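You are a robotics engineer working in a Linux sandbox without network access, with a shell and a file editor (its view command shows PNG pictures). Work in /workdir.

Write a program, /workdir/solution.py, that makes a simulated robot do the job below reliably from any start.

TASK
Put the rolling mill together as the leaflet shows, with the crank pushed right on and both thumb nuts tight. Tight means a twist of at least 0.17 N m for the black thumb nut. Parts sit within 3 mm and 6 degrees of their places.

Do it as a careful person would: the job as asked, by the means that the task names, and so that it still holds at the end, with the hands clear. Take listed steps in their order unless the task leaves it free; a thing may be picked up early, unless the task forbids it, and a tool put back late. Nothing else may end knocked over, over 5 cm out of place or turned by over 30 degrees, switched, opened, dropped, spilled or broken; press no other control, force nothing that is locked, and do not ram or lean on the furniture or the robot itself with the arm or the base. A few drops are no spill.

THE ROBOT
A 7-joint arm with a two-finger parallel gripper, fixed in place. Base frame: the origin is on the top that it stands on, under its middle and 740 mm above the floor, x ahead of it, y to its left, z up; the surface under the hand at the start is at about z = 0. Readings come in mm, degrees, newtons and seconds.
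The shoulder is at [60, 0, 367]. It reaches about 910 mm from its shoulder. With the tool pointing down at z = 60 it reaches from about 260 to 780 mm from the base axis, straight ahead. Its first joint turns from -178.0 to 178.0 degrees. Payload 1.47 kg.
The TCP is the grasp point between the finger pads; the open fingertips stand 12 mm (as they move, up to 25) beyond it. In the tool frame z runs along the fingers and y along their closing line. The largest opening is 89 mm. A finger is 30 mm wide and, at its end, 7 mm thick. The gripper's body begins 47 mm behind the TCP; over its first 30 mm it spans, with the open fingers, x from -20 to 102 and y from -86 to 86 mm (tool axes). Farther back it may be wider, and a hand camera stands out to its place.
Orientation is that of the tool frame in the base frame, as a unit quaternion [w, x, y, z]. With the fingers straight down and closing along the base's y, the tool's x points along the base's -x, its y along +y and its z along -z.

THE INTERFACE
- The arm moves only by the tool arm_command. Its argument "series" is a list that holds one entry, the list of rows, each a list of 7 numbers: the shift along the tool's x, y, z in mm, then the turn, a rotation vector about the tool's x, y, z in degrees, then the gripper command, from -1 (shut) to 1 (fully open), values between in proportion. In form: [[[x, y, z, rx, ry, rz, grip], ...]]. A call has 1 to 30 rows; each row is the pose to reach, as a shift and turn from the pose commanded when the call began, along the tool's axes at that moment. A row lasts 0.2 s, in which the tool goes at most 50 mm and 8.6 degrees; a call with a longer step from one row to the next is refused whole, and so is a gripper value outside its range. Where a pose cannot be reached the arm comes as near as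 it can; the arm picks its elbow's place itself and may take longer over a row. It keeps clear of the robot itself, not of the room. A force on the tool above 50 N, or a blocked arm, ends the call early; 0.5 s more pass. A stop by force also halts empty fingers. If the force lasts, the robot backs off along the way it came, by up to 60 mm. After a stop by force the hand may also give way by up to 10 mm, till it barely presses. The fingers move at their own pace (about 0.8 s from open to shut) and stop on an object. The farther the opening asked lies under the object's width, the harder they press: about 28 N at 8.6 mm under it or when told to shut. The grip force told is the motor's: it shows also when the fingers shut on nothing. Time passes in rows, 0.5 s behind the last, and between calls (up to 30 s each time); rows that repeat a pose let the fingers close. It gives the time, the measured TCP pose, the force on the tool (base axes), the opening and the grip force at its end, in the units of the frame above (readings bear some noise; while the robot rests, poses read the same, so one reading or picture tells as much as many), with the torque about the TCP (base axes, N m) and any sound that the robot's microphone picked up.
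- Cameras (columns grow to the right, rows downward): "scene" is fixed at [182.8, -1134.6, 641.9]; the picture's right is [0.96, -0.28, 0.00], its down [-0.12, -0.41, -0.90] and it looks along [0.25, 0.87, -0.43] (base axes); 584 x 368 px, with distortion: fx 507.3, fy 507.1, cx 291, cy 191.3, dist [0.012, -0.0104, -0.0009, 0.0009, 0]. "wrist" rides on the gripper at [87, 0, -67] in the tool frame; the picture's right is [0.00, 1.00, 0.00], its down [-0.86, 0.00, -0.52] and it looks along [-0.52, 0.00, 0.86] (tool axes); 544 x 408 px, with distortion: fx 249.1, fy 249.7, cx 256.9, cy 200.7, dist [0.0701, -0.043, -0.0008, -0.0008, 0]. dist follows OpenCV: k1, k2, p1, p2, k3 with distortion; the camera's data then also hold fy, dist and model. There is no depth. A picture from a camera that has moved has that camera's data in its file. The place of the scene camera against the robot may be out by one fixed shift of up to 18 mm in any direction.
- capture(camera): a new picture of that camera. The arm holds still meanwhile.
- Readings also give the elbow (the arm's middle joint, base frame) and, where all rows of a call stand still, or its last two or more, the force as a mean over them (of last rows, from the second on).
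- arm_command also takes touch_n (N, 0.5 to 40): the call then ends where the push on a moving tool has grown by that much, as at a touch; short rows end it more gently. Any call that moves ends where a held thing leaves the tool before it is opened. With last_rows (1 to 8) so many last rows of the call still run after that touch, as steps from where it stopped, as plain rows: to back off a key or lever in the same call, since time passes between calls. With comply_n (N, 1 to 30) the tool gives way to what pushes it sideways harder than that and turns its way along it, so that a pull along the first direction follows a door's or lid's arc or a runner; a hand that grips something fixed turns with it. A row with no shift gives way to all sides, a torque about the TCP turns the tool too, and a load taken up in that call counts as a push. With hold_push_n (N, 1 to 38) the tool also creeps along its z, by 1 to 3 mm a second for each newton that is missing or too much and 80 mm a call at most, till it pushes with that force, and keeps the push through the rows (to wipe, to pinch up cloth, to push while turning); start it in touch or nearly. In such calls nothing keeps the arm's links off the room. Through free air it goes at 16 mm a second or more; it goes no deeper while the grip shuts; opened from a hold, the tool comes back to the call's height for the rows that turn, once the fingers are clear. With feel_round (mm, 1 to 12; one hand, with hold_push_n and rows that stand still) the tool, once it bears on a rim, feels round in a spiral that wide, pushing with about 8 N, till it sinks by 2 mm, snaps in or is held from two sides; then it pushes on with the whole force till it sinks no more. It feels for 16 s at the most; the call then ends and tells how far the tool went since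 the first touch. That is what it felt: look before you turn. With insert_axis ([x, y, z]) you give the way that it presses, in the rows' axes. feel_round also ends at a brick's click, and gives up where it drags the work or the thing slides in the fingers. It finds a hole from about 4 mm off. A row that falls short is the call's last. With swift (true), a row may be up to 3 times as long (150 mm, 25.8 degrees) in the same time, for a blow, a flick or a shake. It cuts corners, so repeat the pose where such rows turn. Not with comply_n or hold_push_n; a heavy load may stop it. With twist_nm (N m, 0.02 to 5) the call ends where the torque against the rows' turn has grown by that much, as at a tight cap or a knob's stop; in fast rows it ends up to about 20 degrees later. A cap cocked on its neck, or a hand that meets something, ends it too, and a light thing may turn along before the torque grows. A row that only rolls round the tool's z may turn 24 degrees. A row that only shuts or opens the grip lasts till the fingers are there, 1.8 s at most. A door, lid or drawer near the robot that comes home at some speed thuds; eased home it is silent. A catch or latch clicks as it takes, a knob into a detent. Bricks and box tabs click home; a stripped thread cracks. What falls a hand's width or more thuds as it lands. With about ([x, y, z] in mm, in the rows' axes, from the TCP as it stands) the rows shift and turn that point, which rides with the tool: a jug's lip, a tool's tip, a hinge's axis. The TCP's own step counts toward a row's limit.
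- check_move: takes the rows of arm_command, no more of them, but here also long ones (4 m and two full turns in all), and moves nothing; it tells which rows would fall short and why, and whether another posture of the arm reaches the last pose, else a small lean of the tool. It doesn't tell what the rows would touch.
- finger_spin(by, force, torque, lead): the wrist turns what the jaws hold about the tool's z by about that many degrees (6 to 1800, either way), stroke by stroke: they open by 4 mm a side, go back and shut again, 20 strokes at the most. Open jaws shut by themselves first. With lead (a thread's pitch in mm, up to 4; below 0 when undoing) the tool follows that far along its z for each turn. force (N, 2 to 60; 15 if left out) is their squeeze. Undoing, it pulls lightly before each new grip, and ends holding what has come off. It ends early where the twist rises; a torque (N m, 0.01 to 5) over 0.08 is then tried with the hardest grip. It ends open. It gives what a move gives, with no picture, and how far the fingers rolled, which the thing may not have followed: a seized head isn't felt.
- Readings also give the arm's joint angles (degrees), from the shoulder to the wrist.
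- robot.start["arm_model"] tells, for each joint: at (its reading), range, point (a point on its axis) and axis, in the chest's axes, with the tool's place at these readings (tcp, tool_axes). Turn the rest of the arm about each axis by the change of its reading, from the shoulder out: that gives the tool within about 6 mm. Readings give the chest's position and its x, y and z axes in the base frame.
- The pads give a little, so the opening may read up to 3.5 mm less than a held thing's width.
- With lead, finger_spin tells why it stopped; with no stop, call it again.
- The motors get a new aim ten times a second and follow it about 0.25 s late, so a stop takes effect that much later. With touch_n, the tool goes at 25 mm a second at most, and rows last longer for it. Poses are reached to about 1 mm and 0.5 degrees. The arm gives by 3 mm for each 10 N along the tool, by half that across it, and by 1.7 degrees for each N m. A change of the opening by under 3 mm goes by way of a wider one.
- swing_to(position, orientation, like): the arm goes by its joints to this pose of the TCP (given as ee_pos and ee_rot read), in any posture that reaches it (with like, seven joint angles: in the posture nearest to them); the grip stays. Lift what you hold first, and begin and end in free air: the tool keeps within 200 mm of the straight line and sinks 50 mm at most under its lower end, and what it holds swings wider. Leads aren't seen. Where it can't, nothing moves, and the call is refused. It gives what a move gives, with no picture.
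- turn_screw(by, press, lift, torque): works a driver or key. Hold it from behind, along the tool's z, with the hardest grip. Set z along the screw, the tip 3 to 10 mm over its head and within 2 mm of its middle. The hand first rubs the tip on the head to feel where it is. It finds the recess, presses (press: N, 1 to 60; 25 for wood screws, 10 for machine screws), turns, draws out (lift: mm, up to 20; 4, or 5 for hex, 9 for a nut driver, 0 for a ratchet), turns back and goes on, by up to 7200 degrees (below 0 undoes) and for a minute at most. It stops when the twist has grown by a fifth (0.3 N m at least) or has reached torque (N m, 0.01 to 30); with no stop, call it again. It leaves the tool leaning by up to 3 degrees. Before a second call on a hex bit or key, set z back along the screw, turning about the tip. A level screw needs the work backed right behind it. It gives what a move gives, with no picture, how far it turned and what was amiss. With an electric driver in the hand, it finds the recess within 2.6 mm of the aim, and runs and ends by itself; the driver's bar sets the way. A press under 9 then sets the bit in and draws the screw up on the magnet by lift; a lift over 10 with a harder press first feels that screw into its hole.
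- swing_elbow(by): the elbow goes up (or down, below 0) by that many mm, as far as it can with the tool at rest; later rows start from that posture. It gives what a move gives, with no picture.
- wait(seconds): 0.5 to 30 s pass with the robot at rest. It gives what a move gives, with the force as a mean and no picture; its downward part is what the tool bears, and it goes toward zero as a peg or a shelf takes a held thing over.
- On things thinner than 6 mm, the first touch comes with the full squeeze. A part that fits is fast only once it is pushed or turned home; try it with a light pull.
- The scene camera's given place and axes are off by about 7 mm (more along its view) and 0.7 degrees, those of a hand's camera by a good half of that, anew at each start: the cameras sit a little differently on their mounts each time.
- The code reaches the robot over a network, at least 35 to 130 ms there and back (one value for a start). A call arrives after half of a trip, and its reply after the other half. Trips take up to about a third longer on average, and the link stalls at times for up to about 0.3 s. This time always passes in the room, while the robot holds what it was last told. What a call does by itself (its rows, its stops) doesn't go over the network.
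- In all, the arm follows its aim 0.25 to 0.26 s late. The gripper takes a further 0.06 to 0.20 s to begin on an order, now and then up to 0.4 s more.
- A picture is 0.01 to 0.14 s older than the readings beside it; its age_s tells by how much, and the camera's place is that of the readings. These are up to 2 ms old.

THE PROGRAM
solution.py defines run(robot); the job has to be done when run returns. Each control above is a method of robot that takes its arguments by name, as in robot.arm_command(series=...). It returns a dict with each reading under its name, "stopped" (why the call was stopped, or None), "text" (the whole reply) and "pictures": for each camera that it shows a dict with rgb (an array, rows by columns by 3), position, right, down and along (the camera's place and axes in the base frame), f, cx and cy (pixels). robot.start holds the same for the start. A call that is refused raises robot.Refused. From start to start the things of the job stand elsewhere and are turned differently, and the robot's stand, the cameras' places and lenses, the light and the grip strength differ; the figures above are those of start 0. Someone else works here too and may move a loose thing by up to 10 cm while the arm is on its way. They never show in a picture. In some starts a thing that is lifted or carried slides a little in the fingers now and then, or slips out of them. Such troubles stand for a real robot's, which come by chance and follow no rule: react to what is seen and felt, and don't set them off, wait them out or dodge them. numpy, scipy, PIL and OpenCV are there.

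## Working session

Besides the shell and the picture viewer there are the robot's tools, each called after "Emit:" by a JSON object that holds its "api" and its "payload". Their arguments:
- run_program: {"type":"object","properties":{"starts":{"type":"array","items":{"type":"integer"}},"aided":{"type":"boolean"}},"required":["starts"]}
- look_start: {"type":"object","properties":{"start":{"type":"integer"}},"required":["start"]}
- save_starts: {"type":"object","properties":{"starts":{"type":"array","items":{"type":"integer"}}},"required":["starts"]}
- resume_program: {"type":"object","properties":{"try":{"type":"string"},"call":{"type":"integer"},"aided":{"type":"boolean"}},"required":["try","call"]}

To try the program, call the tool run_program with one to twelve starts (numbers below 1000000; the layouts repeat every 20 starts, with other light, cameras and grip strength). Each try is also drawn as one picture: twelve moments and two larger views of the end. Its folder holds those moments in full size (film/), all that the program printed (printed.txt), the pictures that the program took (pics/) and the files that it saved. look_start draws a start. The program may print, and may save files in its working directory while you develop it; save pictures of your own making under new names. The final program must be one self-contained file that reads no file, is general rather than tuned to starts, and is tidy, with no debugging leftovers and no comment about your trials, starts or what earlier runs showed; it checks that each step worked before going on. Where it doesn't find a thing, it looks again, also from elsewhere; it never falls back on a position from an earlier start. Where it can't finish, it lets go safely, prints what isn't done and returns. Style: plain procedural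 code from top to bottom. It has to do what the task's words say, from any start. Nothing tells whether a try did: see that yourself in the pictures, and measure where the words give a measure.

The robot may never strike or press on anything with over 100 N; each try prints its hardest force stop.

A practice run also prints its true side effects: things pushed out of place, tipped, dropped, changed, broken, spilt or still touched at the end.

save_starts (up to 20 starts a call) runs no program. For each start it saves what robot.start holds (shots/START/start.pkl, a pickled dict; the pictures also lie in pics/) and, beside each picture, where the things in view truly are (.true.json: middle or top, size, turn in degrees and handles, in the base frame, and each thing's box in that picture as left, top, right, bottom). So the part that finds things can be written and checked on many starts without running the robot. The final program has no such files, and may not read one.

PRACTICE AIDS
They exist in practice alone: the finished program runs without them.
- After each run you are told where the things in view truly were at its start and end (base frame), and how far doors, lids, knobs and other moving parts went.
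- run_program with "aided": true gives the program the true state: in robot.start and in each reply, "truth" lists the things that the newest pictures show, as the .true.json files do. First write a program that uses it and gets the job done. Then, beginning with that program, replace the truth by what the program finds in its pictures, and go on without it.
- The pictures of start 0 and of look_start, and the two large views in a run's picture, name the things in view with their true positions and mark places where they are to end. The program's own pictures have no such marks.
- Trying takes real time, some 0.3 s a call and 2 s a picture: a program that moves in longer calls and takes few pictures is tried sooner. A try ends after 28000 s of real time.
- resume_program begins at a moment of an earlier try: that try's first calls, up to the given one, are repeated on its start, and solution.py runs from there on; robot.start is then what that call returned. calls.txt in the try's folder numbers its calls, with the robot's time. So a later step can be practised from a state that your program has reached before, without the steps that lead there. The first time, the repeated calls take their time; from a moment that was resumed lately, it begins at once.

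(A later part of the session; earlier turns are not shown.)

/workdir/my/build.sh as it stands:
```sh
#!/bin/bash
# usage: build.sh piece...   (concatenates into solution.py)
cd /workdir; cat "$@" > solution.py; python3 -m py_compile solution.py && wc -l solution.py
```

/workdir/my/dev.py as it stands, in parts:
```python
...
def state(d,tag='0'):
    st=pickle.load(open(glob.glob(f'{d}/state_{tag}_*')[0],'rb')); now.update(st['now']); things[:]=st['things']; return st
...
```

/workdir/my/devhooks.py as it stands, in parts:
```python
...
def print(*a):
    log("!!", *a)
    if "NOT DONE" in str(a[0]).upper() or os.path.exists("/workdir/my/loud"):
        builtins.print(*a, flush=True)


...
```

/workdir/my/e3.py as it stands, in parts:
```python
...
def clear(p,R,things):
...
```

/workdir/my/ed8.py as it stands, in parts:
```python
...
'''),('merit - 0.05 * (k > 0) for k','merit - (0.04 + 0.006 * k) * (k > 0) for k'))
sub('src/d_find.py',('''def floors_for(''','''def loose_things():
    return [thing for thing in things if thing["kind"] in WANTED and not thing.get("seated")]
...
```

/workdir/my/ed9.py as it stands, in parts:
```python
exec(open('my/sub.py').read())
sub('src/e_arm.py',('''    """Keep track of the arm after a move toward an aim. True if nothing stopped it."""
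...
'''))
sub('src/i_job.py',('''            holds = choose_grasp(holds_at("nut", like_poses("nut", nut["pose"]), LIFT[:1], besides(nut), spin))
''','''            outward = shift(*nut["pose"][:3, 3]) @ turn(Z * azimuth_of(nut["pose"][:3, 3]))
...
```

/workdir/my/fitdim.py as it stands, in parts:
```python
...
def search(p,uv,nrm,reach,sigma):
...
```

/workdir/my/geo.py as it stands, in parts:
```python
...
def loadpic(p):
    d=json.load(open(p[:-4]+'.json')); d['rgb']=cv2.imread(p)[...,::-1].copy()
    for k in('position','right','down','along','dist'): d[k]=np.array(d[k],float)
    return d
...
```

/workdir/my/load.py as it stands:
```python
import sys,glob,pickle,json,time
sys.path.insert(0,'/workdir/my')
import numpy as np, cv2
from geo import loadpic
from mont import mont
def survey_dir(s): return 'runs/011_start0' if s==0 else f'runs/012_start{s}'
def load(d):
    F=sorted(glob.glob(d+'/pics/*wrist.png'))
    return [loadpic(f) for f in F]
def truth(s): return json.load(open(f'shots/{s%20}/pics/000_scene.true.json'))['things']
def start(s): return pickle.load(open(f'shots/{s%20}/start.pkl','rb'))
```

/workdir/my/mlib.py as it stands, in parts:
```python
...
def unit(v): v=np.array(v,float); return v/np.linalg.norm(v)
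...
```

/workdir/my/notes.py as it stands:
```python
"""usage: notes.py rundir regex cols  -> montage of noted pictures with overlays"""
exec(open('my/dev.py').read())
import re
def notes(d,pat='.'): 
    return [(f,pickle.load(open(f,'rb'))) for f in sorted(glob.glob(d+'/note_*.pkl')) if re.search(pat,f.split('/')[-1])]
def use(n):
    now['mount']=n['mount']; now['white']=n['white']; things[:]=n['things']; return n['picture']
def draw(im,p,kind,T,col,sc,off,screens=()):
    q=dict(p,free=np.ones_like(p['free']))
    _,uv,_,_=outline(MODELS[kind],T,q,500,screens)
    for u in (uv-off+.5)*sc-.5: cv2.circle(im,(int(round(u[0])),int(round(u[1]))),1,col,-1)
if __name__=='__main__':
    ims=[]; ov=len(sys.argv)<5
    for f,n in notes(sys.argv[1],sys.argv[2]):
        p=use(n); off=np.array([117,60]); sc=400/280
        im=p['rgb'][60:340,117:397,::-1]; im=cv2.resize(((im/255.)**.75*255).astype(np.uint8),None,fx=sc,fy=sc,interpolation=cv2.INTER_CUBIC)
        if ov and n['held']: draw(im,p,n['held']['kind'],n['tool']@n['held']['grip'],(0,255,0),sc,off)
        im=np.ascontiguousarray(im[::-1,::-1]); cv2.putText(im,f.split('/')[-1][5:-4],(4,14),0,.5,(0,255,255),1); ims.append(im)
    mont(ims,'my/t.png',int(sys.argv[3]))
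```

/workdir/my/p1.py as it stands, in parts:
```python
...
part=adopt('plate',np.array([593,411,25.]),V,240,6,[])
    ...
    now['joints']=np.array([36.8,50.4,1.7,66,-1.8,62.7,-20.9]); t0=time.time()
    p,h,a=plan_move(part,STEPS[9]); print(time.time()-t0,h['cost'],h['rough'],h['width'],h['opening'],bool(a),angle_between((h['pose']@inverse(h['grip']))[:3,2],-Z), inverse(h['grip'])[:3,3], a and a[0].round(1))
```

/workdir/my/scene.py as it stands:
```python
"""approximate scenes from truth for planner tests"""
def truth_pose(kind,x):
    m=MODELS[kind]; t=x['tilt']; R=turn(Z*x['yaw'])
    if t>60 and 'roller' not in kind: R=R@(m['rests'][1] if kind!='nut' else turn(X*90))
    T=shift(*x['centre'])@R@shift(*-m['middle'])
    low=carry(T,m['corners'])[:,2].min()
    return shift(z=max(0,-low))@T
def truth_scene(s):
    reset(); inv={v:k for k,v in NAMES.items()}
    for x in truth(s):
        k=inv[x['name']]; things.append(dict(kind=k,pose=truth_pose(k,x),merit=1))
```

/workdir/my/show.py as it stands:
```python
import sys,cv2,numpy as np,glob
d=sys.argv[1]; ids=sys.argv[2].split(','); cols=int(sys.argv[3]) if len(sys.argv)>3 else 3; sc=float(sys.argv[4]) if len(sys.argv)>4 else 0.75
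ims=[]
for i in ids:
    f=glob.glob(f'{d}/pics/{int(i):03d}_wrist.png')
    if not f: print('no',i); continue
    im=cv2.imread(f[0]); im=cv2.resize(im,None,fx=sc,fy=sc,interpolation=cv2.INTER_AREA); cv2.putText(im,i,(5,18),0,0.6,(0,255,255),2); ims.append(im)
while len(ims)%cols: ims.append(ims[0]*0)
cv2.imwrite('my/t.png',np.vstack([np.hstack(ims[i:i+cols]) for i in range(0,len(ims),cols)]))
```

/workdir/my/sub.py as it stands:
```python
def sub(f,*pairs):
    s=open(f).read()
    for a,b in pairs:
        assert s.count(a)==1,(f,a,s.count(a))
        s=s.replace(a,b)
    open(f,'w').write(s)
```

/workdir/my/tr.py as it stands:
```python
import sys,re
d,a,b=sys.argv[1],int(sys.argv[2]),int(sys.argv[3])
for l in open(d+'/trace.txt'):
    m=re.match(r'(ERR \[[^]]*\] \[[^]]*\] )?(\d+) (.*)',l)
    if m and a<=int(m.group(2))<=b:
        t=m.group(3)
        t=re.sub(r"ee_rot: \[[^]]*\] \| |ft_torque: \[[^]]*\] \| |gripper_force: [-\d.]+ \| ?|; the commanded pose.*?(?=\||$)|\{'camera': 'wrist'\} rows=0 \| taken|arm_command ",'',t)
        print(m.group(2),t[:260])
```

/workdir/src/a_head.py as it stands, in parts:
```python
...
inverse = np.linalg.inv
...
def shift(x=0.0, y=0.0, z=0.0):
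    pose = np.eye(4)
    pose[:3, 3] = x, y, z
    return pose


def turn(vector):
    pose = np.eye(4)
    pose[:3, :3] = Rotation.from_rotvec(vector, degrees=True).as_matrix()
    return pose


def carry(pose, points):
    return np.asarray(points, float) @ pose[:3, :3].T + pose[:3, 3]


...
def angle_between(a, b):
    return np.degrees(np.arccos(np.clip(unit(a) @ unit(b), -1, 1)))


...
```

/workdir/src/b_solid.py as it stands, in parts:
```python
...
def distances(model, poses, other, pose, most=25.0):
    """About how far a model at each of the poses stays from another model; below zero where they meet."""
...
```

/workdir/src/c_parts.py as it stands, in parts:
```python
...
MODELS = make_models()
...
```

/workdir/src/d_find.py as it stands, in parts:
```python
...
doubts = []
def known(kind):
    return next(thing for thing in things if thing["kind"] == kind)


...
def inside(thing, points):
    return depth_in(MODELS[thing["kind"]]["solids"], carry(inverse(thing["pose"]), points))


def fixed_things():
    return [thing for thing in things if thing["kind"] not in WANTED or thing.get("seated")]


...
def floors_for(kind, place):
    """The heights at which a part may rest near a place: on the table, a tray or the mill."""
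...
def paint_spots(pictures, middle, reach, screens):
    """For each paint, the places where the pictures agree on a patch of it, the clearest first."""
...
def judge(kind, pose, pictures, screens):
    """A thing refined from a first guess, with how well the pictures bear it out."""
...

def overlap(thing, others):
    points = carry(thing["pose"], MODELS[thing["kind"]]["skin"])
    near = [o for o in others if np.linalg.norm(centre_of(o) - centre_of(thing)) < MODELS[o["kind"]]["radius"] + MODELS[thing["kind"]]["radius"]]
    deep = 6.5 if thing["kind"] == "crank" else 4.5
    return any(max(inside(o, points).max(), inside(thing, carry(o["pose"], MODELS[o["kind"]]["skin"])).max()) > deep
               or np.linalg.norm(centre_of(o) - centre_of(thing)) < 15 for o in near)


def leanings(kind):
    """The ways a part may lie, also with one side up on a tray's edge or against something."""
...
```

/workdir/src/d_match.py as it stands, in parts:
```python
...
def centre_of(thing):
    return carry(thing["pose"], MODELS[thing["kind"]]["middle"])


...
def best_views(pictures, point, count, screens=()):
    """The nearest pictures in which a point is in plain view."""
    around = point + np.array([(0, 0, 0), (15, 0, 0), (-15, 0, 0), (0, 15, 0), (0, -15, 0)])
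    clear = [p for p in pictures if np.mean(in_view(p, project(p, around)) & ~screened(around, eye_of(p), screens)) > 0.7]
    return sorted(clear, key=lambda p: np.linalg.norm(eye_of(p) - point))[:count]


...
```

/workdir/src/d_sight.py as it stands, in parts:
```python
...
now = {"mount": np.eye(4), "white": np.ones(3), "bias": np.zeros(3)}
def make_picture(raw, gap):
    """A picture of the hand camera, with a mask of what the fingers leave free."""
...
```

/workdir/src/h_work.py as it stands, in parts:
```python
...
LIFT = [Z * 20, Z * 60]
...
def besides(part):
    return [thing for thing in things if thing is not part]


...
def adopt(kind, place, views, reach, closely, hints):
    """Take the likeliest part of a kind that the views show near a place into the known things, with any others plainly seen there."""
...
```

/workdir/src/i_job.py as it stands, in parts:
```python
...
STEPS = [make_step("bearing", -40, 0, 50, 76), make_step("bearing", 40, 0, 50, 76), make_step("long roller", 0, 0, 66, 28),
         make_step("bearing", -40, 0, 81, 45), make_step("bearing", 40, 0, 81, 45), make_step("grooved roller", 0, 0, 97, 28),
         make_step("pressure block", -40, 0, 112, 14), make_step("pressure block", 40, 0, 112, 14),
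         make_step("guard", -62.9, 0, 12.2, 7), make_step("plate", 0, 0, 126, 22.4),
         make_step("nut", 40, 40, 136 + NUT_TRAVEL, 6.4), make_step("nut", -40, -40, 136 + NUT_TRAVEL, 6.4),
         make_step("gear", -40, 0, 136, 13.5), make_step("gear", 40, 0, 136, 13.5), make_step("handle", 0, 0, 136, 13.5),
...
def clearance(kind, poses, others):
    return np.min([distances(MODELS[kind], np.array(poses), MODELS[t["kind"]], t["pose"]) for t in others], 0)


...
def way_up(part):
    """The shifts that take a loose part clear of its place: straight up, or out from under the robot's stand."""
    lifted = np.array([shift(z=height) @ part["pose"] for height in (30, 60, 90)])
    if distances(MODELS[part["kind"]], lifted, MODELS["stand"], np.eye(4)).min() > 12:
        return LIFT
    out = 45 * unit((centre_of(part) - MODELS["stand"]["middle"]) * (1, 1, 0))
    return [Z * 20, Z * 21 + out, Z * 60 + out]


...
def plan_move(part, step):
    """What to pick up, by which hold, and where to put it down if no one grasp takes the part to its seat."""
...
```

View /workdir/my/t.png

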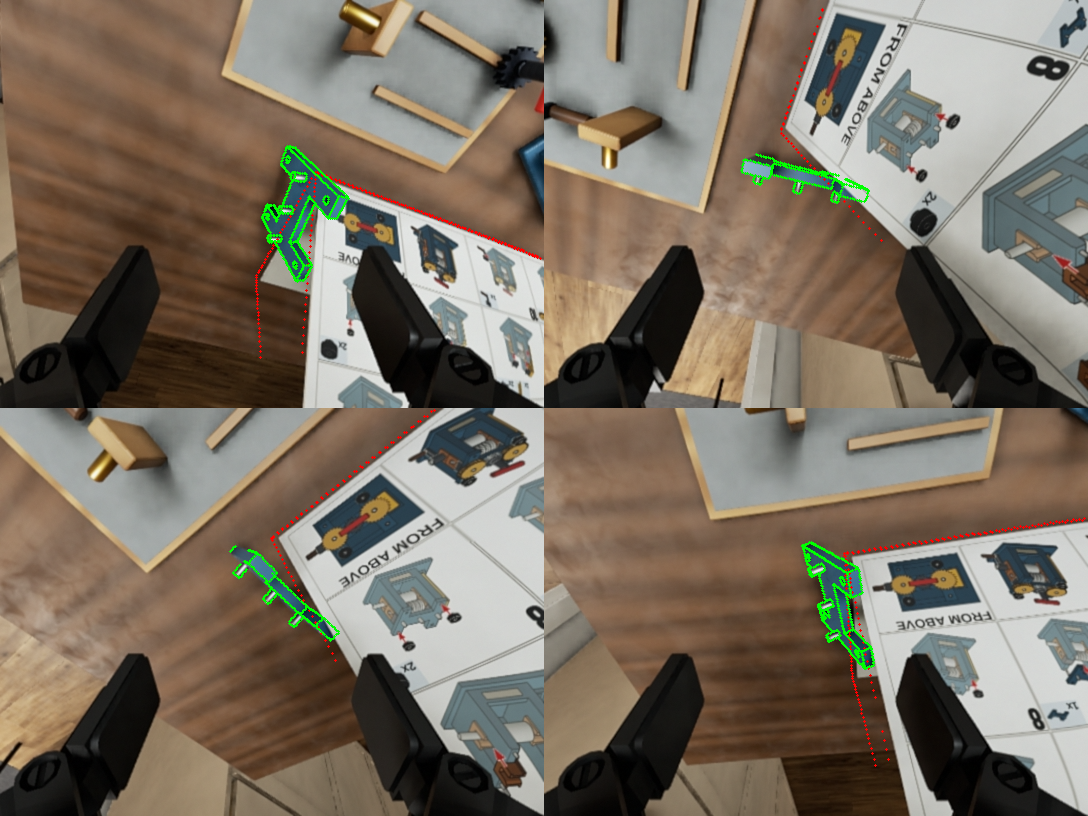

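```bash
cd /workdir && cat src/e_arm.py
```

```text
# --------------------------------------------------------------------- arm

class Trouble(Exception):
    """A step could not be done as planned."""


awkward = []


def balk(tool, why):
    """Give a move up, and mark the tool's pose as one to shun."""
    awkward.append(tool)
    raise Trouble(why)


def shunned(tools):
    """A cost for tool poses like those that have given trouble."""
    costs = np.zeros(tools.shape[:-2])
    for tool in awkward:
        near = np.linalg.norm(tools[..., :3, 3] - tool[:3, 3], axis=-1) < STAND_OFF + 25
        costs += 4 * (near & (np.sum(tools[..., :3, :3] * tool[:3, :3], (-2, -1)) > 2.85))
    return costs


def reading(reply):
    """Keep what a reply tells about the arm."""
    w, x, y, z = reply["ee_rot"]
    tool = shift(*reply["ee_pos"] - now["bias"])
    tool[:3, :3] = Rotation.from_quat([x, y, z, w]).as_matrix()
    now.update(tool=tool, gap=reply["finger_gap"], joints=np.array(reply["joint angles"], float), elbow=reply["elbow"],
               force=np.array(reply.get("mean force", reply["ft_force"]), float), stopped=reply["stopped"])
    now["thuds"] += "thud" in reply["text"]
    return reply


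def arm_poses(joints):
    """For rows of joint angles: the tool's poses, and each joint's point and axis."""
    arm = now["arm"]
    chain = np.tile(now["chest"], (len(joints), 1, 1))
    points, axes = [], []
    for i, (point, axis) in enumerate(zip(np.array(arm["point"]), unit(arm["axis"]))):
        points.append(chain[:, :3, :3] @ point + chain[:, :3, 3])
        axes.append(chain[:, :3, :3] @ axis)
        link = np.tile(np.eye(4), (len(joints), 1, 1))
        link[:, :3, :3] = Rotation.from_rotvec(np.outer(joints[:, i] - arm["at"][i], axis), degrees=True).as_matrix()
        link[:, :3, 3] = point - link[:, :3, :3] @ point
        chain = chain @ link
    tool = shift(*arm["tcp"])
    tool[:3, :3] = np.transpose(arm["tool_axes"])
    return chain @ tool, np.stack(points, 1), np.stack(axes, 1)


def postures(poses, seed=None):
    """Joint angles for tool poses, with the elbow up, and whether each is reached with room to spare."""
    poses = np.asarray(poses)
    low, high = np.transpose(now["arm"]["range"]) + np.array([[8, 5, 110, 29, 60, 25, 7], [-8, -5, -110, -4, -60, -25, -7]])
    if seed is None:
        wrist = poses[:, :3, 3] - 247 * poses[:, :3, 2] - now["shoulder"]
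        bearing = np.degrees(np.arctan2(wrist[:, 1], wrist[:, 0]))
        joints = np.tile([0.0, 15, 0, 110, 0, 55, 0], (len(poses), 1))
        joints[:, 0] = bearing
        facing = np.degrees(np.arctan2(poses[:, 1, 0] + poses[:, 0, 1], poses[:, 0, 0] - poses[:, 1, 1]))
        joints[:, 6] = (bearing - facing + 180) % 360 - 180
    else:
        joints = np.array(np.broadcast_to(seed, (len(poses), 7)))
    for _ in range(24):
        joints = np.clip(joints, low, high)
        tools, points, axes = arm_poses(joints)
        twist = Rotation.from_matrix(poses[:, :3, :3] @ tools[:, :3, :3].transpose(0, 2, 1)).as_rotvec()
        miss = np.c_[poses[:, :3, 3] - tools[:, :3, 3], 250 * twist]
        if np.abs(miss).max() < 0.2:
            break
        rates = np.concatenate([np.cross(axes, tools[:, None, :3, 3] - points), 250 * axes], 2)
        stiffness = np.where((joints <= low) | (joints >= high), 1e3, [1, 1, 8, 1, 1, 1, 1]) * 60.0
        normal = rates @ rates.transpose(0, 2, 1) + stiffness[:, :, None] * np.eye(7)
        step = np.degrees(np.linalg.solve(normal, rates @ miss[:, :, None])[:, :, 0])
        joints = joints + step / np.maximum(1, np.abs(step).max(1, keepdims=True) / 25)
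    return np.clip(joints, low, high), np.abs(miss).max(1) < 1.5


def posture_at(pose):
    return postures([pose])[0][0]


def room(poses, joints, gap, others, held=None, most=25.0):
    """For each tool pose, how far arm, hand and held part stay from the table and other things, up to a limit."""
    poses = np.asarray(poses)
    bodies = [(hand_model(round(gap)), poses)] + ([(MODELS[held["kind"]], poses @ held["grip"])] if held else [])
    least = np.full(len(poses), float(most))
    for model, at in bodies:
        least = np.minimum(least, (at[:, 2, :3] @ model["corners"].T).min(1) + at[:, 2, 3])
        for thing in others:
            least = np.minimum(least, distances(model, at, MODELS[thing["kind"]], thing["pose"], float(most)))
    if joints is None:
        return least
    _, points, axes = arm_poses(joints)
    balls = [(poses[:, :3, 3] - back * poses[:, :3, 2], 48) for back in (200, 247)]
    balls += [(points[:, 4] - back * axes[:, 4], 62) for back in (0, 60, 120, 180, 240, 300)]
    for centres, radius in balls:
        least = np.minimum(least, centres[:, 2] - radius)
        for thing in others:
            if thing["kind"] in ("frame", "easel", "guard", "stand"):
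                least = np.minimum(least, -inside(thing, centres) - radius)
    return least


def between(a, b, pace=46.0, turning=8.0):
    """Poses on the straight way from a to b, a row apart."""
    step = inverse(a) @ b
    n = max(1, int(np.ceil(max(np.linalg.norm(step[:3, 3]) / pace, np.linalg.norm(turn_of(step)) / turning))))
    return [a @ part_of(step, k / n) for k in range(1, n + 1)]


def arrived(reply, aim):
    """Keep track of the arm after a move toward an aim. True if the move was not cut short."""
    reading(reply)
    slipped = now["held"] and abs(now["gap"] - now["held"]["gap"]) > 4
    whole = not (now["stopped"] or slipped or "out of reach" in reply["text"])
    now["aim"] = aim @ part_of(inverse(aim) @ now["tool"], 0.3) if whole and aim is not None else now["tool"]
    if slipped:
        raise Trouble("it slipped in the fingers or out of them")
    return whole


def follow(poses, opening=None, **options):
    """Send the tool through poses, one a row. True if it got to the last one."""
    if opening is not None:
        now["opening"] = opening
    grip = float(np.clip(2 * now["opening"] / FULL_OPENING - 1, -1, 1))
    while poses:
        steps = [inverse(now["aim"]) @ pose for pose in poses[:30]]
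        steps = list(itertools.takewhile(lambda step: np.linalg.norm(turn_of(step)) < 150, steps))
        rows = [[*map(float, step[:3, 3]), *map(float, turn_of(step)), grip] for step in steps]
        aim, poses = poses[len(steps) - 1], poses[len(steps):]
        if not arrived(now["robot"].arm_command(series=[rows], **options), None if "hold_push_n" in options else aim):
            return False
    return True


def through(poses, pace=46.0):
    """Send the tool from one pose straight to the next."""
    return follow([row for a, b in zip([now["aim"], *poses], poses) for row in between(a, b, pace)])


def straight(goal, opening=None, pace=46.0, **options):
    return follow(between(now["aim"], goal, pace), opening, **options)


def azimuth_of(point):
    return np.degrees(np.arctan2(*(point[:2] - now["shoulder"][:2])[::-1]))


def upright_tool(azimuth, radius, height, twist):
    """The tool pointing down; with no twist its camera is on the side away from the robot."""
    return shift(*now["shoulder"][:2], height) @ turn(Z * azimuth) @ shift(radius) @ turn(Z * twist) @ turn(X * 180)


def raised(pose, joints, height):
    """A pose and its posture with the tool lifted to a height, straightened on the way and kept from the ends of its reach."""
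    place, along, lift = pose[:3, 3], pose[:3, 2], height - pose[2, 3]
    if lift < 12:
        return pose, joints
    pose = shift(*place) @ turn(unit(np.cross(along, -Z)) * np.clip(lift / 4 - 10, 0, angle_between(along, -Z))) @ shift(*-place) @ pose
    out = (place - 247 * pose[:3, 2] - now["shoulder"]) * (1, 1, 0)
    move = unit(out) * np.clip(np.clip(np.linalg.norm(out), 290, 620) - np.linalg.norm(out), -lift * 0.8, lift / 2) + lift * Z
    joints = postures([shift(*move) @ pose], joints)[0]
    return arm_poses(joints)[0][0], joints[0]


def joint_way(first, last, pitch=2):
    return np.linspace(first, last, int(np.abs(last - first).max() / pitch) + 2)


SLOPES = [(130, 130), (130, 190), (130, 220), (130, 250), (160, 250), (190, 225), (190, 250)]


def lowest_way(goal, joints, gap):
    """The lowest free way to a pose: where its swing begins and where it ends, each with its posture.
    It may be as tight as its two ends are only near them."""
    start, first, held, ways = now["aim"], now["joints"], now["held"], []
    ends, wide = np.array([start, goal]), 20 + (MODELS[held["kind"]]["radius"] / 3 if held else 0)
    tight = room(ends, np.array([first, joints]), gap, things, held, 20) - 1.5
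    near = np.linalg.norm((goal - start)[:2, 3]) < 130
    slopes = [pair if start[2, 3] < goal[2, 3] else pair[::-1] for pair in SLOPES]
    for heights in [(0, 0)] * int(near) + slopes * bool(held) + [(height, height) for height in (190, 250, 320, 380, 440)]:
        up, over = raised(start, first, heights[0]), raised(goal, joints, heights[1])
        rise, across, fall = between(start, up[0], 22, 4), joint_way(up[1], over[1]), between(over[0], goal, 22, 4)
        poses = np.vstack([rise, arm_poses(across)[0], fall])
        way = np.vstack([np.linspace(first, up[1], len(rise)), across, np.linspace(over[1], joints, len(fall))])
        rooms = room(poses, way, gap, things, held, wide + 1)
        needs = np.minimum(wide, (tight + 0.2 * np.linalg.norm(poses[:, None, :2, 3] - ends[:, :2, 3], axis=2)).min(1))
        sag = ends[:, 2, 3].min() - poses[:, 2, 3].min()
        if rooms.min() >= min(*tight, 4):
            ways.append((min((rooms - needs).min(), 4 - sag / 4), up, over))
        if ways and ways[-1][0] >= 0:
            break
    if not ways:
        balk(goal, "no free way")
    return max(ways, key=lambda way: way[0])[1:]


def swing(goal, joints):
    """Go to a pose by the joints, in legs so short that each stays near a straight line. True if nothing stopped the arm."""
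    for legs in range(int(np.abs(joints - now["joints"]).max() / 150) + 1, 8):
        way = np.linspace(now["joints"], joints, 8 * legs + 1)
        poses = arm_poses(way)[0]
        places = poses[:, :3, 3]
        off = places[:-1] - np.vstack([np.linspace(a, b, 8, endpoint=False) for a, b in zip(places[::8], places[8::8])])
        if np.linalg.norm(off, axis=1).max() < 150 and off[:, 2].min() > -35:
            break
    for pose, posture in zip([*poses[8:-1:8], goal], way[8::8]):
        x, y, z, w = Rotation.from_matrix(pose[:3, :3]).as_quat()
        was = now["joints"]  #dev
        try:
            reply = now["robot"].swing_to(position=(pose[:3, 3] + now["bias"]).tolist(), orientation=[w, x, y, z], like=posture.tolist())
            there = arrived(reply, pose)
        except now["robot"].Refused:
            log("  REFUSED", now["joints"].round(), posture.round(), sys.exc_info()[1])  #dev
            there = through([*arm_poses(joint_way(now["joints"], posture, 3))[0][1:-1], pose])
        finally:  #dev
            if np.abs(now["joints"] - posture).max() > 10: log("  SWUNG", was.round(), posture.round(), now["joints"].round(), now["stopped"])  #dev
        if not there:
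            return False
    return True


def travel(goal, joints, opening=None):
    """Take the tool to a pose and the arm to a posture: straight up, across by the joints, and straight down."""
    opening = now["opening"] if opening is None else opening
    for _ in range(3):
        up, over = lowest_way(goal, joints, now["gap"] if now["held"] else opening)
        risen = up[0] is now["aim"] and opening == now["opening"] or straight(up[0], opening)
        if not risen and (now["stopped"] or not swing(*up)):
            balk(goal, f"stopped on the way: {now['stopped']}")
        if np.abs(up[1] - now["joints"]).max() < 10:
            break
    if not swing(*over) or over[0] is not goal and not straight(goal) and now["stopped"]:
        balk(goal, f"stopped on the way: {now['stopped']}")
    if differ(now["tool"], goal)[0] > 4:
        log("LATE", np.round(differ(now["tool"], goal), 1), now["joints"].round(), joints.round())  #dev
        swing(goal, joints)
    if differ(now["tool"], goal)[0] > 6:
        log("SHORT", np.round(differ(now["tool"], goal), 1), now["joints"].round(), joints.round())  #dev
        now["aim"] = now["tool"]
        balk(goal, "the arm falls short")
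    if np.abs(now["joints"] - joints).max() > 15: log("  DRIFT", joints.round(), now["joints"].round())  #dev


def begin(robot):
    """Note the arm's build and where it stands."""
    chest = shift(*robot.start["chest position"])
    chest[:3, :3] = np.transpose(robot.start["chest axes"])
    arm = robot.start["arm_model"]
    now.update(robot=robot, arm=arm, chest=chest, shoulder=carry(chest, arm["point"][0]), opening=FULL_OPENING, held=None, retreat=[], thuds=0)
    reading(robot.start)
    now["aim"] = now["tool"]
```

```bash
cd /workdir && export OMP_NUM_THREADS=1 OPENBLAS_NUM_THREADS=1 && sed -n '/^def distances/,/^$/p' src/b_solid.py && python3 - <<'E'
exec(open('my/sub.py').read())
sub('src/d_find.py',('''def overlap(thing, others):
    points = carry(thing["pose"], MODELS[thing["kind"]]["skin"])
    near = [o for o in others if np.linalg.norm(centre_of(o) - centre_of(thing)) < MODELS[o["kind"]]["radius"] + MODELS[thing["kind"]]["radius"]]
''','''def overlap(thing, others):
    """Whether a thing would stick in one of the others. The easel is hollow, so what is plainly seen may reach into it."""
    points = carry(thing["pose"], MODELS[thing["kind"]]["skin"])
    near = [o for o in others if np.linalg.norm(centre_of(o) - centre_of(thing)) < MODELS[o["kind"]]["radius"] + MODELS[thing["kind"]]["radius"]
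            and (o["kind"] != "easel" or thing.get("merit", 0) < 0.5)]
'''))
sub('src/i_job.py',('''    """The shifts that take a loose part clear of its place: straight up, or out from under the robot's stand."""
    lifted = np.array([shift(z=height) @ part["pose"] for height in (30, 60, 90)])
    if distances(MODELS[part["kind"]], lifted, MODELS["stand"], np.eye(4)).min() > 12:
        return LIFT
    out = 45 * unit((centre_of(part) - MODELS["stand"]["middle"]) * (1, 1, 0))
    return [Z * 20, Z * 21 + out, Z * 60 + out]
''','''    """The shifts that take a loose part clear of its place: straight up, or out from under the robot's stand or the leaflet."""
    def rooms(way, others):
        return clearance(part["kind"], [shift(*shifted) @ part["pose"] for shifted in way], others)

    if rooms([Z * 30, Z * 60, Z * 90], [known("stand"), known("easel")]).min() > 12:
        return LIFT
    outs = [carry(turn(Z * heading), X * 45) for heading in range(0, 360, 20)]
    ways = [[first, Z * 21 + out, Z * 60 + out] for out in outs for first in (Z * 20, Z * 6 + out / 3)]
    return max(ways, key=lambda way: np.sum(np.minimum(rooms([way[0] / 2, *way], besides(part)), 45) * (4, 4, 1, 1)))
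'''))
E
sed -i 's/p,h,a=plan_move(part,STEPS\[9\]);/print(way_up(part)); p,h,a=plan_move(part,STEPS[9]);/' my/p1.py; python3 my/p1.py | tail -14
```

```text
def distances(model, poses, other, pose, most=25.0):
    """About how far a model at each of the poses stays from another model; below zero where they meet."""
    least = np.full(len(poses), most)
    relative = inverse(pose) @ poses
    apart = np.abs(relative[:, :3, :3] @ model["middle"] + relative[:, :3, 3] - other["middle"]) - other["half"]
    close = np.flatnonzero(np.linalg.norm(np.maximum(apart, 0), axis=1) < model["radius"] + most)
    for part in np.array_split(close, len(close) // 40 + 1):
        for a, b, at in ((model, other, relative[part]), (other, model, inverse(relative[part]))):
            points = a["skin"] @ at[:, :3, :3].transpose(0, 2, 1) + at[:, None, :3, 3]
            for solid in b["solids"]:
                within = (points > solid["low"] - most) & (points < solid["high"] + most)
                i, j = np.nonzero(within[..., 0] & within[..., 1] & within[..., 2])
                if len(i):
                    np.minimum.at(least, part[i], -depth_in([solid], points[i, j]))
    return least
0.14 [564. 356.  70.] 0.18 0.21 0.31 87.0 True
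0.12 [559. 368.  38.] 0.18 0.19 0.34 14.0 True
0.12 [568. 380.  27.] 0.18 0.18 0.48 156.0 True
0.12 [557. 368.  24.] 0.16 0.17 0.35 1.0 True
0.11 [573. 381.  26.] 0.14 0.15 0.5 17.0 True
0.11 [565. 378.  28.] 0.15 0.15 0.5 157.0 True
0.11 [570. 375.  38.] 0.15 0.15 0.46 18.0 True
      look 6 plate [593. 411.  25.] [('', 0.68, [581.0, 379.0, 52.0], 70)]
5.464954614639282 (array([581.01446854, 378.84929809,  51.72412134]), np.float64(0.6777351390818825), array([[ 7.9000e-01,  2.1000e-01,  5.8000e-01,  5.7424e+02],
       [-6.1000e-01,  2.6000e-01,  7.5000e-01,  3.7009e+02],
       [ 0.0000e+00, -9.4000e-01,  3.3000e-01,  4.7790e+01],
       [ 0.0000e+00,  0.0000e+00,  0.0000e+00,  1.0000e+00]]))
[array([11.49066665,  9.64181415,  6.        ]), array([34.47199994, 28.92544244, 21.        ]), array([34.47199994, 28.92544244, 60.        ])]
3.263289213180542 9.590818108261072 False 22 40.0 False 10.457706677117613 [ 40.         -54.42298042  10.28565974] []
```

```bash
cd /workdir && cat my/devhooks.py; cat my/mc.py | head -60
```

```text
# dev hooks
import os, sys, pickle, time, builtins


def log(*a):
    with open("log.txt", "a") as f:
        builtins.print(*a, file=f)


def print(*a):
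    log("!!", *a)
    if "NOT DONE" in str(a[0]).upper() or os.path.exists("/workdir/my/loud"):
        builtins.print(*a, flush=True)


class Counted:
    def __init__(s, robot, calls):
        s.robot, s.calls, s.Refused, s.start = robot, calls, robot.Refused, robot.start
        s.cmd = None

    def __getattr__(s, name):
        def call(**k):
            s.calls += 1
            r = getattr(s.robot, name)(**k)
            if "clock" in r:
                now["clock"], now["text"] = r["clock"], r["text"]
            extra = ""
            if "ee_pos" in r:
                w, x, y, z = r["ee_rot"]
                T = shift(*r["ee_pos"]); T[:3, :3] = Rotation.from_quat([x, y, z, w]).as_matrix()
                if name == "arm_command" and not r["stopped"] and s.cmd is not None and set(k) <= {"series", "touch_n"}:
                    row = k["series"][0][-1]
                    s.cmd = s.cmd @ shift(*row[:3]) @ turn(np.array(row[3:6]))
                    extra = f"ERR {(T - s.cmd)[:3, 3].round(2).tolist()} {turn_of(T @ inverse(s.cmd)).round(2).tolist()} "
                else:
                    s.cmd = T
            with open("trace.txt", "a") as f:
                f.write(extra)
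                f.write(f"{s.calls} {name} { {a: b for a, b in k.items() if a != 'series'} } rows={len(k['series'][0]) if 'series' in k else 0} | " + r["text"].replace("\n", " | ")[:700] + "\n")
            return r
        return call


def slim(x):
    if isinstance(x, dict):
        return {k: slim(v) for k, v in x.items() if k not in ("shades", "grain", "paints", "robot", "tools", "guesses")}
    return [slim(v) for v in x] if isinstance(x, list) else x


def lean(t):
    return {k: v for k, v in t.items() if k != "views"}


def note(tag, picture):
    pickle.dump(dict(tag=tag, picture=slim(picture), things=[lean(t) for t in things], tool=now["tool"], gap=now["gap"], mount=now["mount"], white=now["white"],
                     held=now["held"] and lean(now["held"])), open(f"note_{now['robot'].calls:04d}_{tag}.pkl", "wb"))


def save(tag):
    pickle.dump(dict(now=slim(now), things=slim(things), calls=now["robot"].calls, tag=tag, doubts=slim(doubts), awkward=awkward), open(f"state_{tag}_{now['robot'].calls}.pkl", "wb"))


def dev_begin(robot):
    if os.path.exists("/workdir/my/resume.txt"):
        state = pickle.load(open(open("/workdir/my/resume.txt").read().strip(), "rb"))
        now.update(state["now"], robot=Counted(robot, state["calls"]))
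        things[:] = state["things"]
        reading(robot.start)
        now.setdefault("retreat", []); known("frame").setdefault("seated", True); known("frame").setdefault("sure", True)
        for t in things: t.setdefault("sure", False)
        doubts[:] = state.get("doubts", []); awkward[:] = state.get("awkward", []); now.setdefault("thuds", 0)
        now["aim"] = now["tool"]
        return state["tag"]
    begin(Counted(robot, 0))
    now["clock"] = 0
"""planner Monte Carlo on dropped parts: mc.py seed n kinds rundirs..."""
exec(open('my/dev.py').read())
def save(t): pass
rng=np.random.default_rng(int(sys.argv[1])); N=int(sys.argv[2]); kinds=sys.argv[3].split(',')
def scene(d,k):
    state(d); frame=known('frame')
    for step in STEPS[:k]:
        c=[t for t in things if t['kind']==step['kind'] and not t.get('seated')]
        if c: c[0].update(pose=seat_of(step),seated=True)
        else: things.append(dict(kind=step['kind'],pose=seat_of(step),seated=True))
def drop(part,rest):
    m=MODELS[part['kind']]; o=centre_of(part); f=centre_of(known('frame'))
    for _ in range(200):
        p=o+(f-o)*rng.random()**2+rng.normal(0,55,3); p[2]=0
        T=shift(*p)@turn(Z*rng.uniform(0,360))@shift(*-carry(rest,m['middle'])[:2],-carry(rest,m['corners'])[:,2].min())@rest
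        t=dict(part,pose=T); s=sunk(t)
        t['pose']=T=shift(z=max(s,0))@T
        if np.hypot(p[0]-60,p[1])>860 or p[0]<150: continue
        if all(distances(m,T[None],MODELS[u['kind']],u['pose'])[0]>-0.5 for u in besides(part)): return T
res={}
for i in range(N):
    d=sys.argv[4+rng.integers(len(sys.argv)-4)]
    k=rng.choice([j for j,s in enumerate(STEPS) if kinds==['all'] or s['kind'].split()[0] in kinds]); step=STEPS[k]; scene(d,k); kind=step['kind']
    c=[t for t in things if t['kind']==kind and not t.get('seated')]
    if not c: continue
    part=c[rng.integers(len(c))]; r=rng.integers(len(MODELS[kind]['rests'])); part['pose']=drop(part,MODELS[kind]['rests'][r])
    p0=centre_of(part); t0=time.time(); hist=[]; ok=False
    for _ in range(5):
        try: q,hold,aside=plan_move(part,step)
        except Trouble: hist.append('STUCK'); break
        lean=angle_between((hold['pose']@inverse(hold['grip']))[:3,2],-Z)
        if not aside: ok=True; hist.append(f"in c{hold['cost']:.0f} l{lean:.0f}"); break
        T=aside[0]; up=max(0,-sunk(dict(q,pose=T)))
        hist.append(f"{'' if q is part else 'NB '}{'R ' if hold['rough'] else ''}t{angle_between(T[:3,2],Z):.0f} c{hold['cost']:.0f} l{lean:.0f} up{up:.0f}")
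        q['pose']=shift(z=-up)@T
    res.setdefault((kind,r),[]).append(ok)
    if not ok or len(hist)>2 or time.time()-t0>15 or any('R ' in h or 'NB' in h for h in hist): print('OK  ' if ok else 'FAIL',d[-7:],kind,r,p0.round(),f'r={np.hypot(p0[0]-60,p0[1]):.0f}',hist,f'{time.time()-t0:.0f}s',flush=True)
print({f'{k[0][:4]}{k[1]}':f'{sum(v)}/{len(v)}' for k,v in sorted(res.items())})
```

```bash
cd /workdir && export OMP_NUM_THREADS=1 OPENBLAS_NUM_THREADS=1 && python3 - <<'E'
exec(open('my/dev.py').read())
st=pickle.load(open('runs/033_start73/state_end_366.pkl','rb'))
st['tag']=9; st['calls']=276; st['doubts']=[]; st['now'].update(held=None,retreat=[],opening=89.)
st['things'].append(dict(kind='plate',pose=shift(640,440,0),sure=False,merit=0.5,views=[]))
pickle.dump(st,open('my/res73.pkl','wb'))
E
echo /workdir/my/res73.pkl > my/resume.txt; touch my/nospin; my/build.sh $(cat my/pieces) my/devhooks.py
```

```text
2082 solution.py
```

Emit:
{"api": "resume_program", "payload": {"try": "runs/033_start73", "call": 276}}

```text
start 73: the program ran to its end; ended at 609 s after 106 calls; force stops 0; side effects: none; picture: runs/034_start73/film.png
truly, at the start (base frame, mm): rolling mill frame middle [481.0, 45.0, 74.0], turned 21.0 degrees; bronze bearing block middle [417.0, -83.0, 24.0], turned -21.0 degrees; bronze bearing block middle [446.0, -201.0, 24.0], turned 111.0 degrees; bronze bearing block middle [273.0, -326.0, 12.0], turned -118.0 degrees; bronze bearing block middle [400.0, -156.0, 24.0], turned 42.0 degrees; long shaft roller middle [280.0, -96.0, 28.0], turned 46.0 degrees; steel pressure block middle [499.0, -272.0, 6.0], turned 117.0 degrees; grooved roller middle [317.0, -152.0, 28.0], turned 46.0 degrees; steel pressure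 block middle [667.0, -33.0, 6.0], turned -117.0 degrees; yellow gear guard middle [565.0, -72.0, 54.0], turned -68.0 degrees; mill top plate middle [662.0, 354.0, 19.0], turned 148.0 degrees; brass adjusting gear middle [697.0, 110.0, 21.0], turned 45.0 degrees; brass adjusting gear middle [757.0, 170.0, 21.0], turned 45.0 degrees; red adjusting handle middle [626.0, 149.0, 42.0], turned -21.0 degrees; rolling mill crank middle [773.0, 242.0, 37.0], turned 138.0 degrees; black thumb nut middle [694.0, -92.0, 8.0], turned 111.0 degrees
truly, at the end (base frame, mm): rolling mill frame middle [481.0, 45.0, 74.0], turned 21.0 degrees; bronze bearing block middle [533.0, 64.0, 66.0], turned 20.0 degrees; bronze bearing block middle [533.0, 65.0, 97.0], turned -159.0 degrees; long shaft roller middle [503.0, 53.0, 66.0], turned 20.0 degrees; steel pressure block middle [459.0, 36.0, 118.0], turned 21.0 degrees; grooved roller middle [489.0, 49.0, 97.0], turned 21.0 degrees; steel pressure block middle [534.0, 64.0, 118.0], turned -159.0 degrees; yellow gear guard middle [437.0, 28.0, 66.0], turned 21.0 degrees; mill top plate middle [562.0, 353.0, 14.0], turned 145.0 degrees; brass adjusting gear middle [697.0, 110.0, 21.0], turned 45.0 degrees; brass adjusting gear middle [757.0, 170.0, 21.0], turned 45.0 degrees; red adjusting handle middle [626.0, 149.0, 42.0], turned -21.0 degrees; rolling mill crank middle [773.0, 242.0, 37.0], turned 138.0 degrees; black thumb nut middle [694.0, -92.0, 8.0], turned 111.0 degrees; black thumb nut middle [757.0, 74.0, 16.0], turned -101.0 degrees; roller board middle [346.0, -171.0, 15.0], turned 46.0 degrees
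Not done: plate, nut, nut, gear, gear, handle, crank (the plate couldn't be fitted)
```

```bash
cd /workdir && cut -c1-200 runs/034_start73/log.txt | uniq | head -50; python3 my/notes.py runs/034_start73 . 5 | tail -3
```

```text
  DRIFT [  11.   60.    6.   75.   67.   60. -128.] [  -1.   62.   25.   77.   50.   51. -122.]
  look 3 plate [640. 440.  12.] [('', 0.26, [599.0, 329.0, 52.0], 106)]
  look 6 plate [640. 440.  25.] []
  leads plate [(0.26, [502.0, -39.0, 95.0], 90)]
  SWUNG [ 79. -19.  -1. 137.  -0.  62.  90.] [ -5.   2.  -0. 115.   0.  62.   0.] [  7.   2. -12. 115.   1.  62.  -1.] None
  look 3 plate [502. -39.  95.] []
  leads plate []
!! Not done: plate, nut, nut, gear, gear, handle, crank (the plate couldn't be fitted)
```

View /workdir/my/t.png

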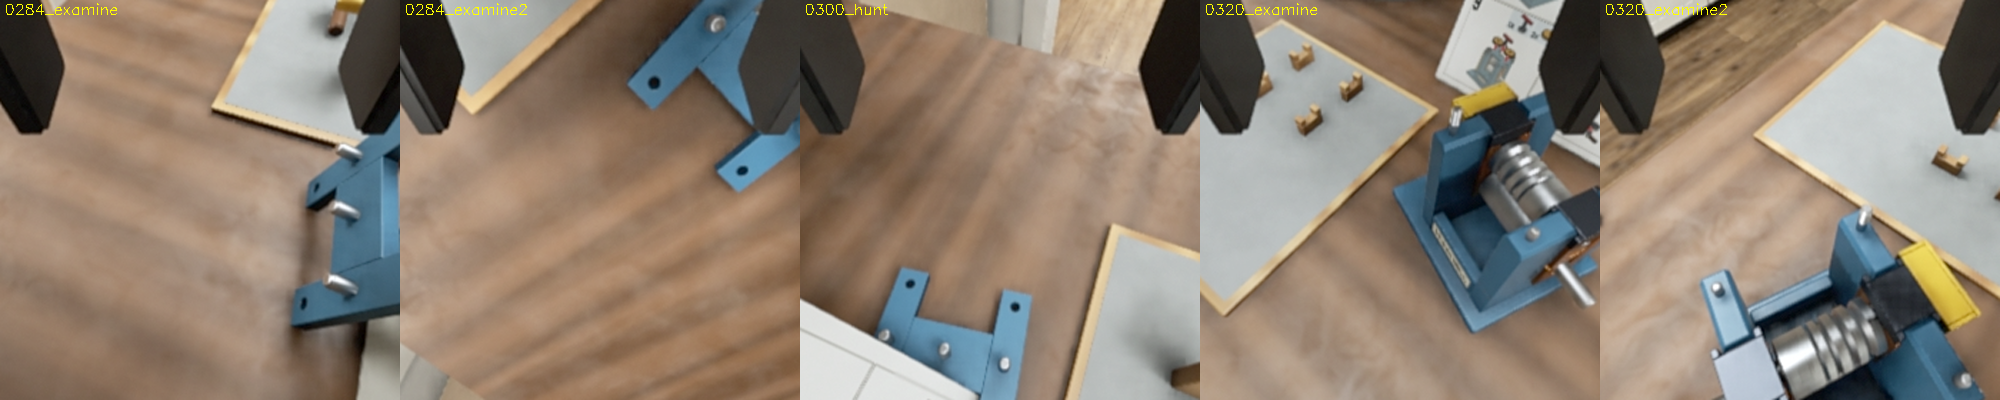

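```bash
cd /workdir && export OMP_NUM_THREADS=1 OPENBLAS_NUM_THREADS=1 && ls runs/034_start73/pics | grep png | tr '\n' ' ' | sed 's/_wrist.png//g'; python3 my/tr.py runs/034_start73 277 285 | cut -c1-220; ids=$(ls runs/034_start73/pics | grep wrist.png | sed 's/_wrist.png//' | tail -n +2 | head -6 | tr '\n' ',' | sed 's/,$//'); echo $ids; python3 my/show.py runs/034_start73 $ids 3 0.8
```

```text
318 323 327 330 334 339 343 345 347 349 351 353 355 358 360 364 366 368 370 372 374 376 378 380 382 384 388 390 392 394 396 398 400 403 405 407 409 411 413 415 418 420 422 424 277 {} rows=6 | clock: 459.8 | ee_pos: [551.0, 376.7, 438.7] | ft_force: [-0.2, -0.8, -0.9] | finger_gap: 88.8 | joint angles: [35.8, 34.1, 3.0, 51.3, -1.6, 94.6, -21.4] | elbow: [226.8, 123.8, 581.1] | joints allow a tu
278 swing_to {'position': [536.4056166163197, 396.5383997749657, 440.0471728081822], 'orientation': [np.float64(8.080198664316731e-06), np.float64(0.19780111703245198), np.float64(0.9802421731056938), np.float64(1.002255
279 {} rows=7 | clock: 465.3 | ee_pos: [604.6, 453.5, 146.0] | ft_force: [0.3, 0.3, -0.4] | finger_gap: 88.8 | joint angles: [39.0, 63.9, 1.6, 48.0, -1.4, 68.1, -116.9] | elbow: [280.1, 181.6, 448.8] | joints allow a tur
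280 capture 
281 {} rows=7 | clock: 467.6 | ee_pos: [535.0, 398.1, 439.3] | ft_force: [0.3, 0.1, 0.0] | finger_gap: 88.8 | joint angles: [37.5, 34.4, 4.5, 50.8, -2.4, 94.8, -116.1] | elbow: [223.9, 128.8, 579.4] | joints allow a turn
282 swing_to {'position': [596.0354406072483, 311.2280541137576, 440.24208219479505], 'orientation': [np.float64(1.968678038108871e-05), np.float64(0.6614234382598462), np.float64(0.7500126875133918), np.float64(5.917680
283 {} rows=8 | clock: 472.3 | ee_pos: [650.8, 345.7, 112.9] | ft_force: [-0.7, 1.1, -0.5] | finger_gap: 88.8 | joint angles: [-0.8, 62.5, 25.0, 77.3, 50.5, 50.8, -122.5] | elbow: [343.1, 17.8, 462.9] | joints allow a tu
284 capture 
285 {} rows=2 | clock: 476.6 | ee_pos: [638.8, 340.6, 190.6] | ft_force: [0.7, -0.1, 0.5] | finger_gap: 88.8 | joint angles: [3.2, 46.9, 20.1, 85.6, 46.8, 50.8, -112.1] | elbow: [306.1, 31.3, 528.3] | joints allow a turn
323,327,330,334,339,343
```

View /workdir/my/t.png

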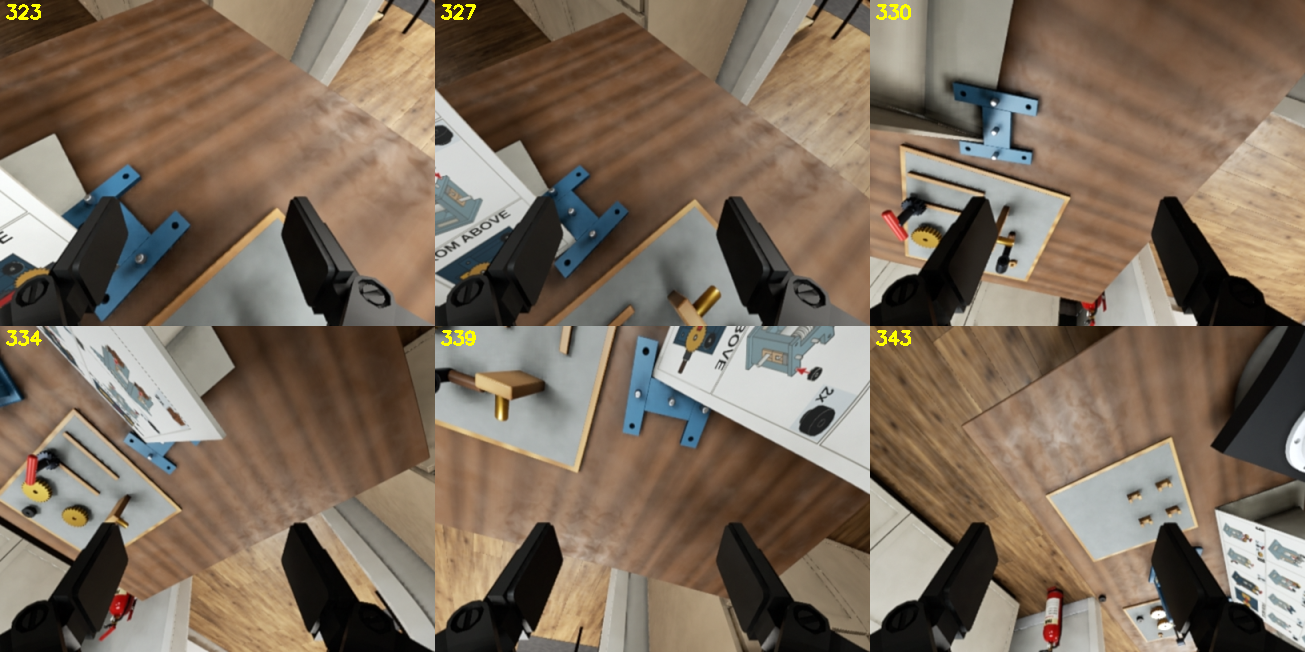

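```bash
cd /workdir && export OMP_NUM_THREADS=1 OPENBLAS_NUM_THREADS=1 && cat > my/p2.py <<'E'
exec(open('my/dev.py').read())
d='runs/034_start73'; state(d,'end')
V=[make_picture(loadpic(f'{d}/pics/{i}_wrist.png'),88.8) for i in (327,330,334,339)]
screens=[t for t in fixed_things() if 'tray' not in t['kind']]
E_=known('easel')
sp=paint_spots(V,np.array([640,440,25.]),240,screens)['blue']
print([(round(s,2),p.round(),inside(E_,p).round()) for s,p in sp])
for s,place in sp[:1]:
  views=best_views(V,place,4,screens); print(len(views))
  for reach in (18,36):
    t0=time.time()
    f=search('plate',place,views,leanings('plate'),floors_for('plate',place),reach,2.25); print(reach,time.time()-t0)
    for s,p in f[:3]:
        j=judge('plate',p,V,screens); print(round(s,2),centre_of(j).round(),round(j['merit'],2),round(j['edges'],2),round(j['paint'],2),angle_between(j['pose'][:3,2],Z).round(), overlap(j,things))
doubts.clear()
part=adopt('plate',np.array([640,440,25.]),V,240,6,[])
if part:
    now['joints']=np.array([36.8,50.4,1.7,66,-1.8,62.7,-20.9]); t0=time.time()
    print(way_up(part)); p,h,a=plan_move(part,STEPS[9]); print(time.time()-t0,h['cost'],h['rough'],h['width'],h['opening'],bool(a),angle_between((h['pose']@inverse(h['grip']))[:3,2],-Z), inverse(h['grip'])[:3,3], a and a[0].round(1))
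E
python3 my/p2.py
```

```text
[(np.float64(0.3), array([592., 340.,  12.]), np.float64(-6.0))]
4
18 6.304512977600098
0.18 [567. 351.  55.] 0.21 0.21 0.48 107.0 True
0.18 [578. 343.  52.] 0.2 0.22 0.32 90.0 True
0.17 [582. 344.  60.] 0.19 0.19 0.49 73.0 False
36 9.235002517700195
0.27 [563. 353.  12.] 0.71 0.71 0.91 3.0 False
0.26 [563. 353.  -1.] 0.39 0.72 0.91 177.0 True
0.26 [563. 353.  -1.] 0.4 0.72 0.91 177.0 True
      look 6 plate [640. 440.  25.] []
```

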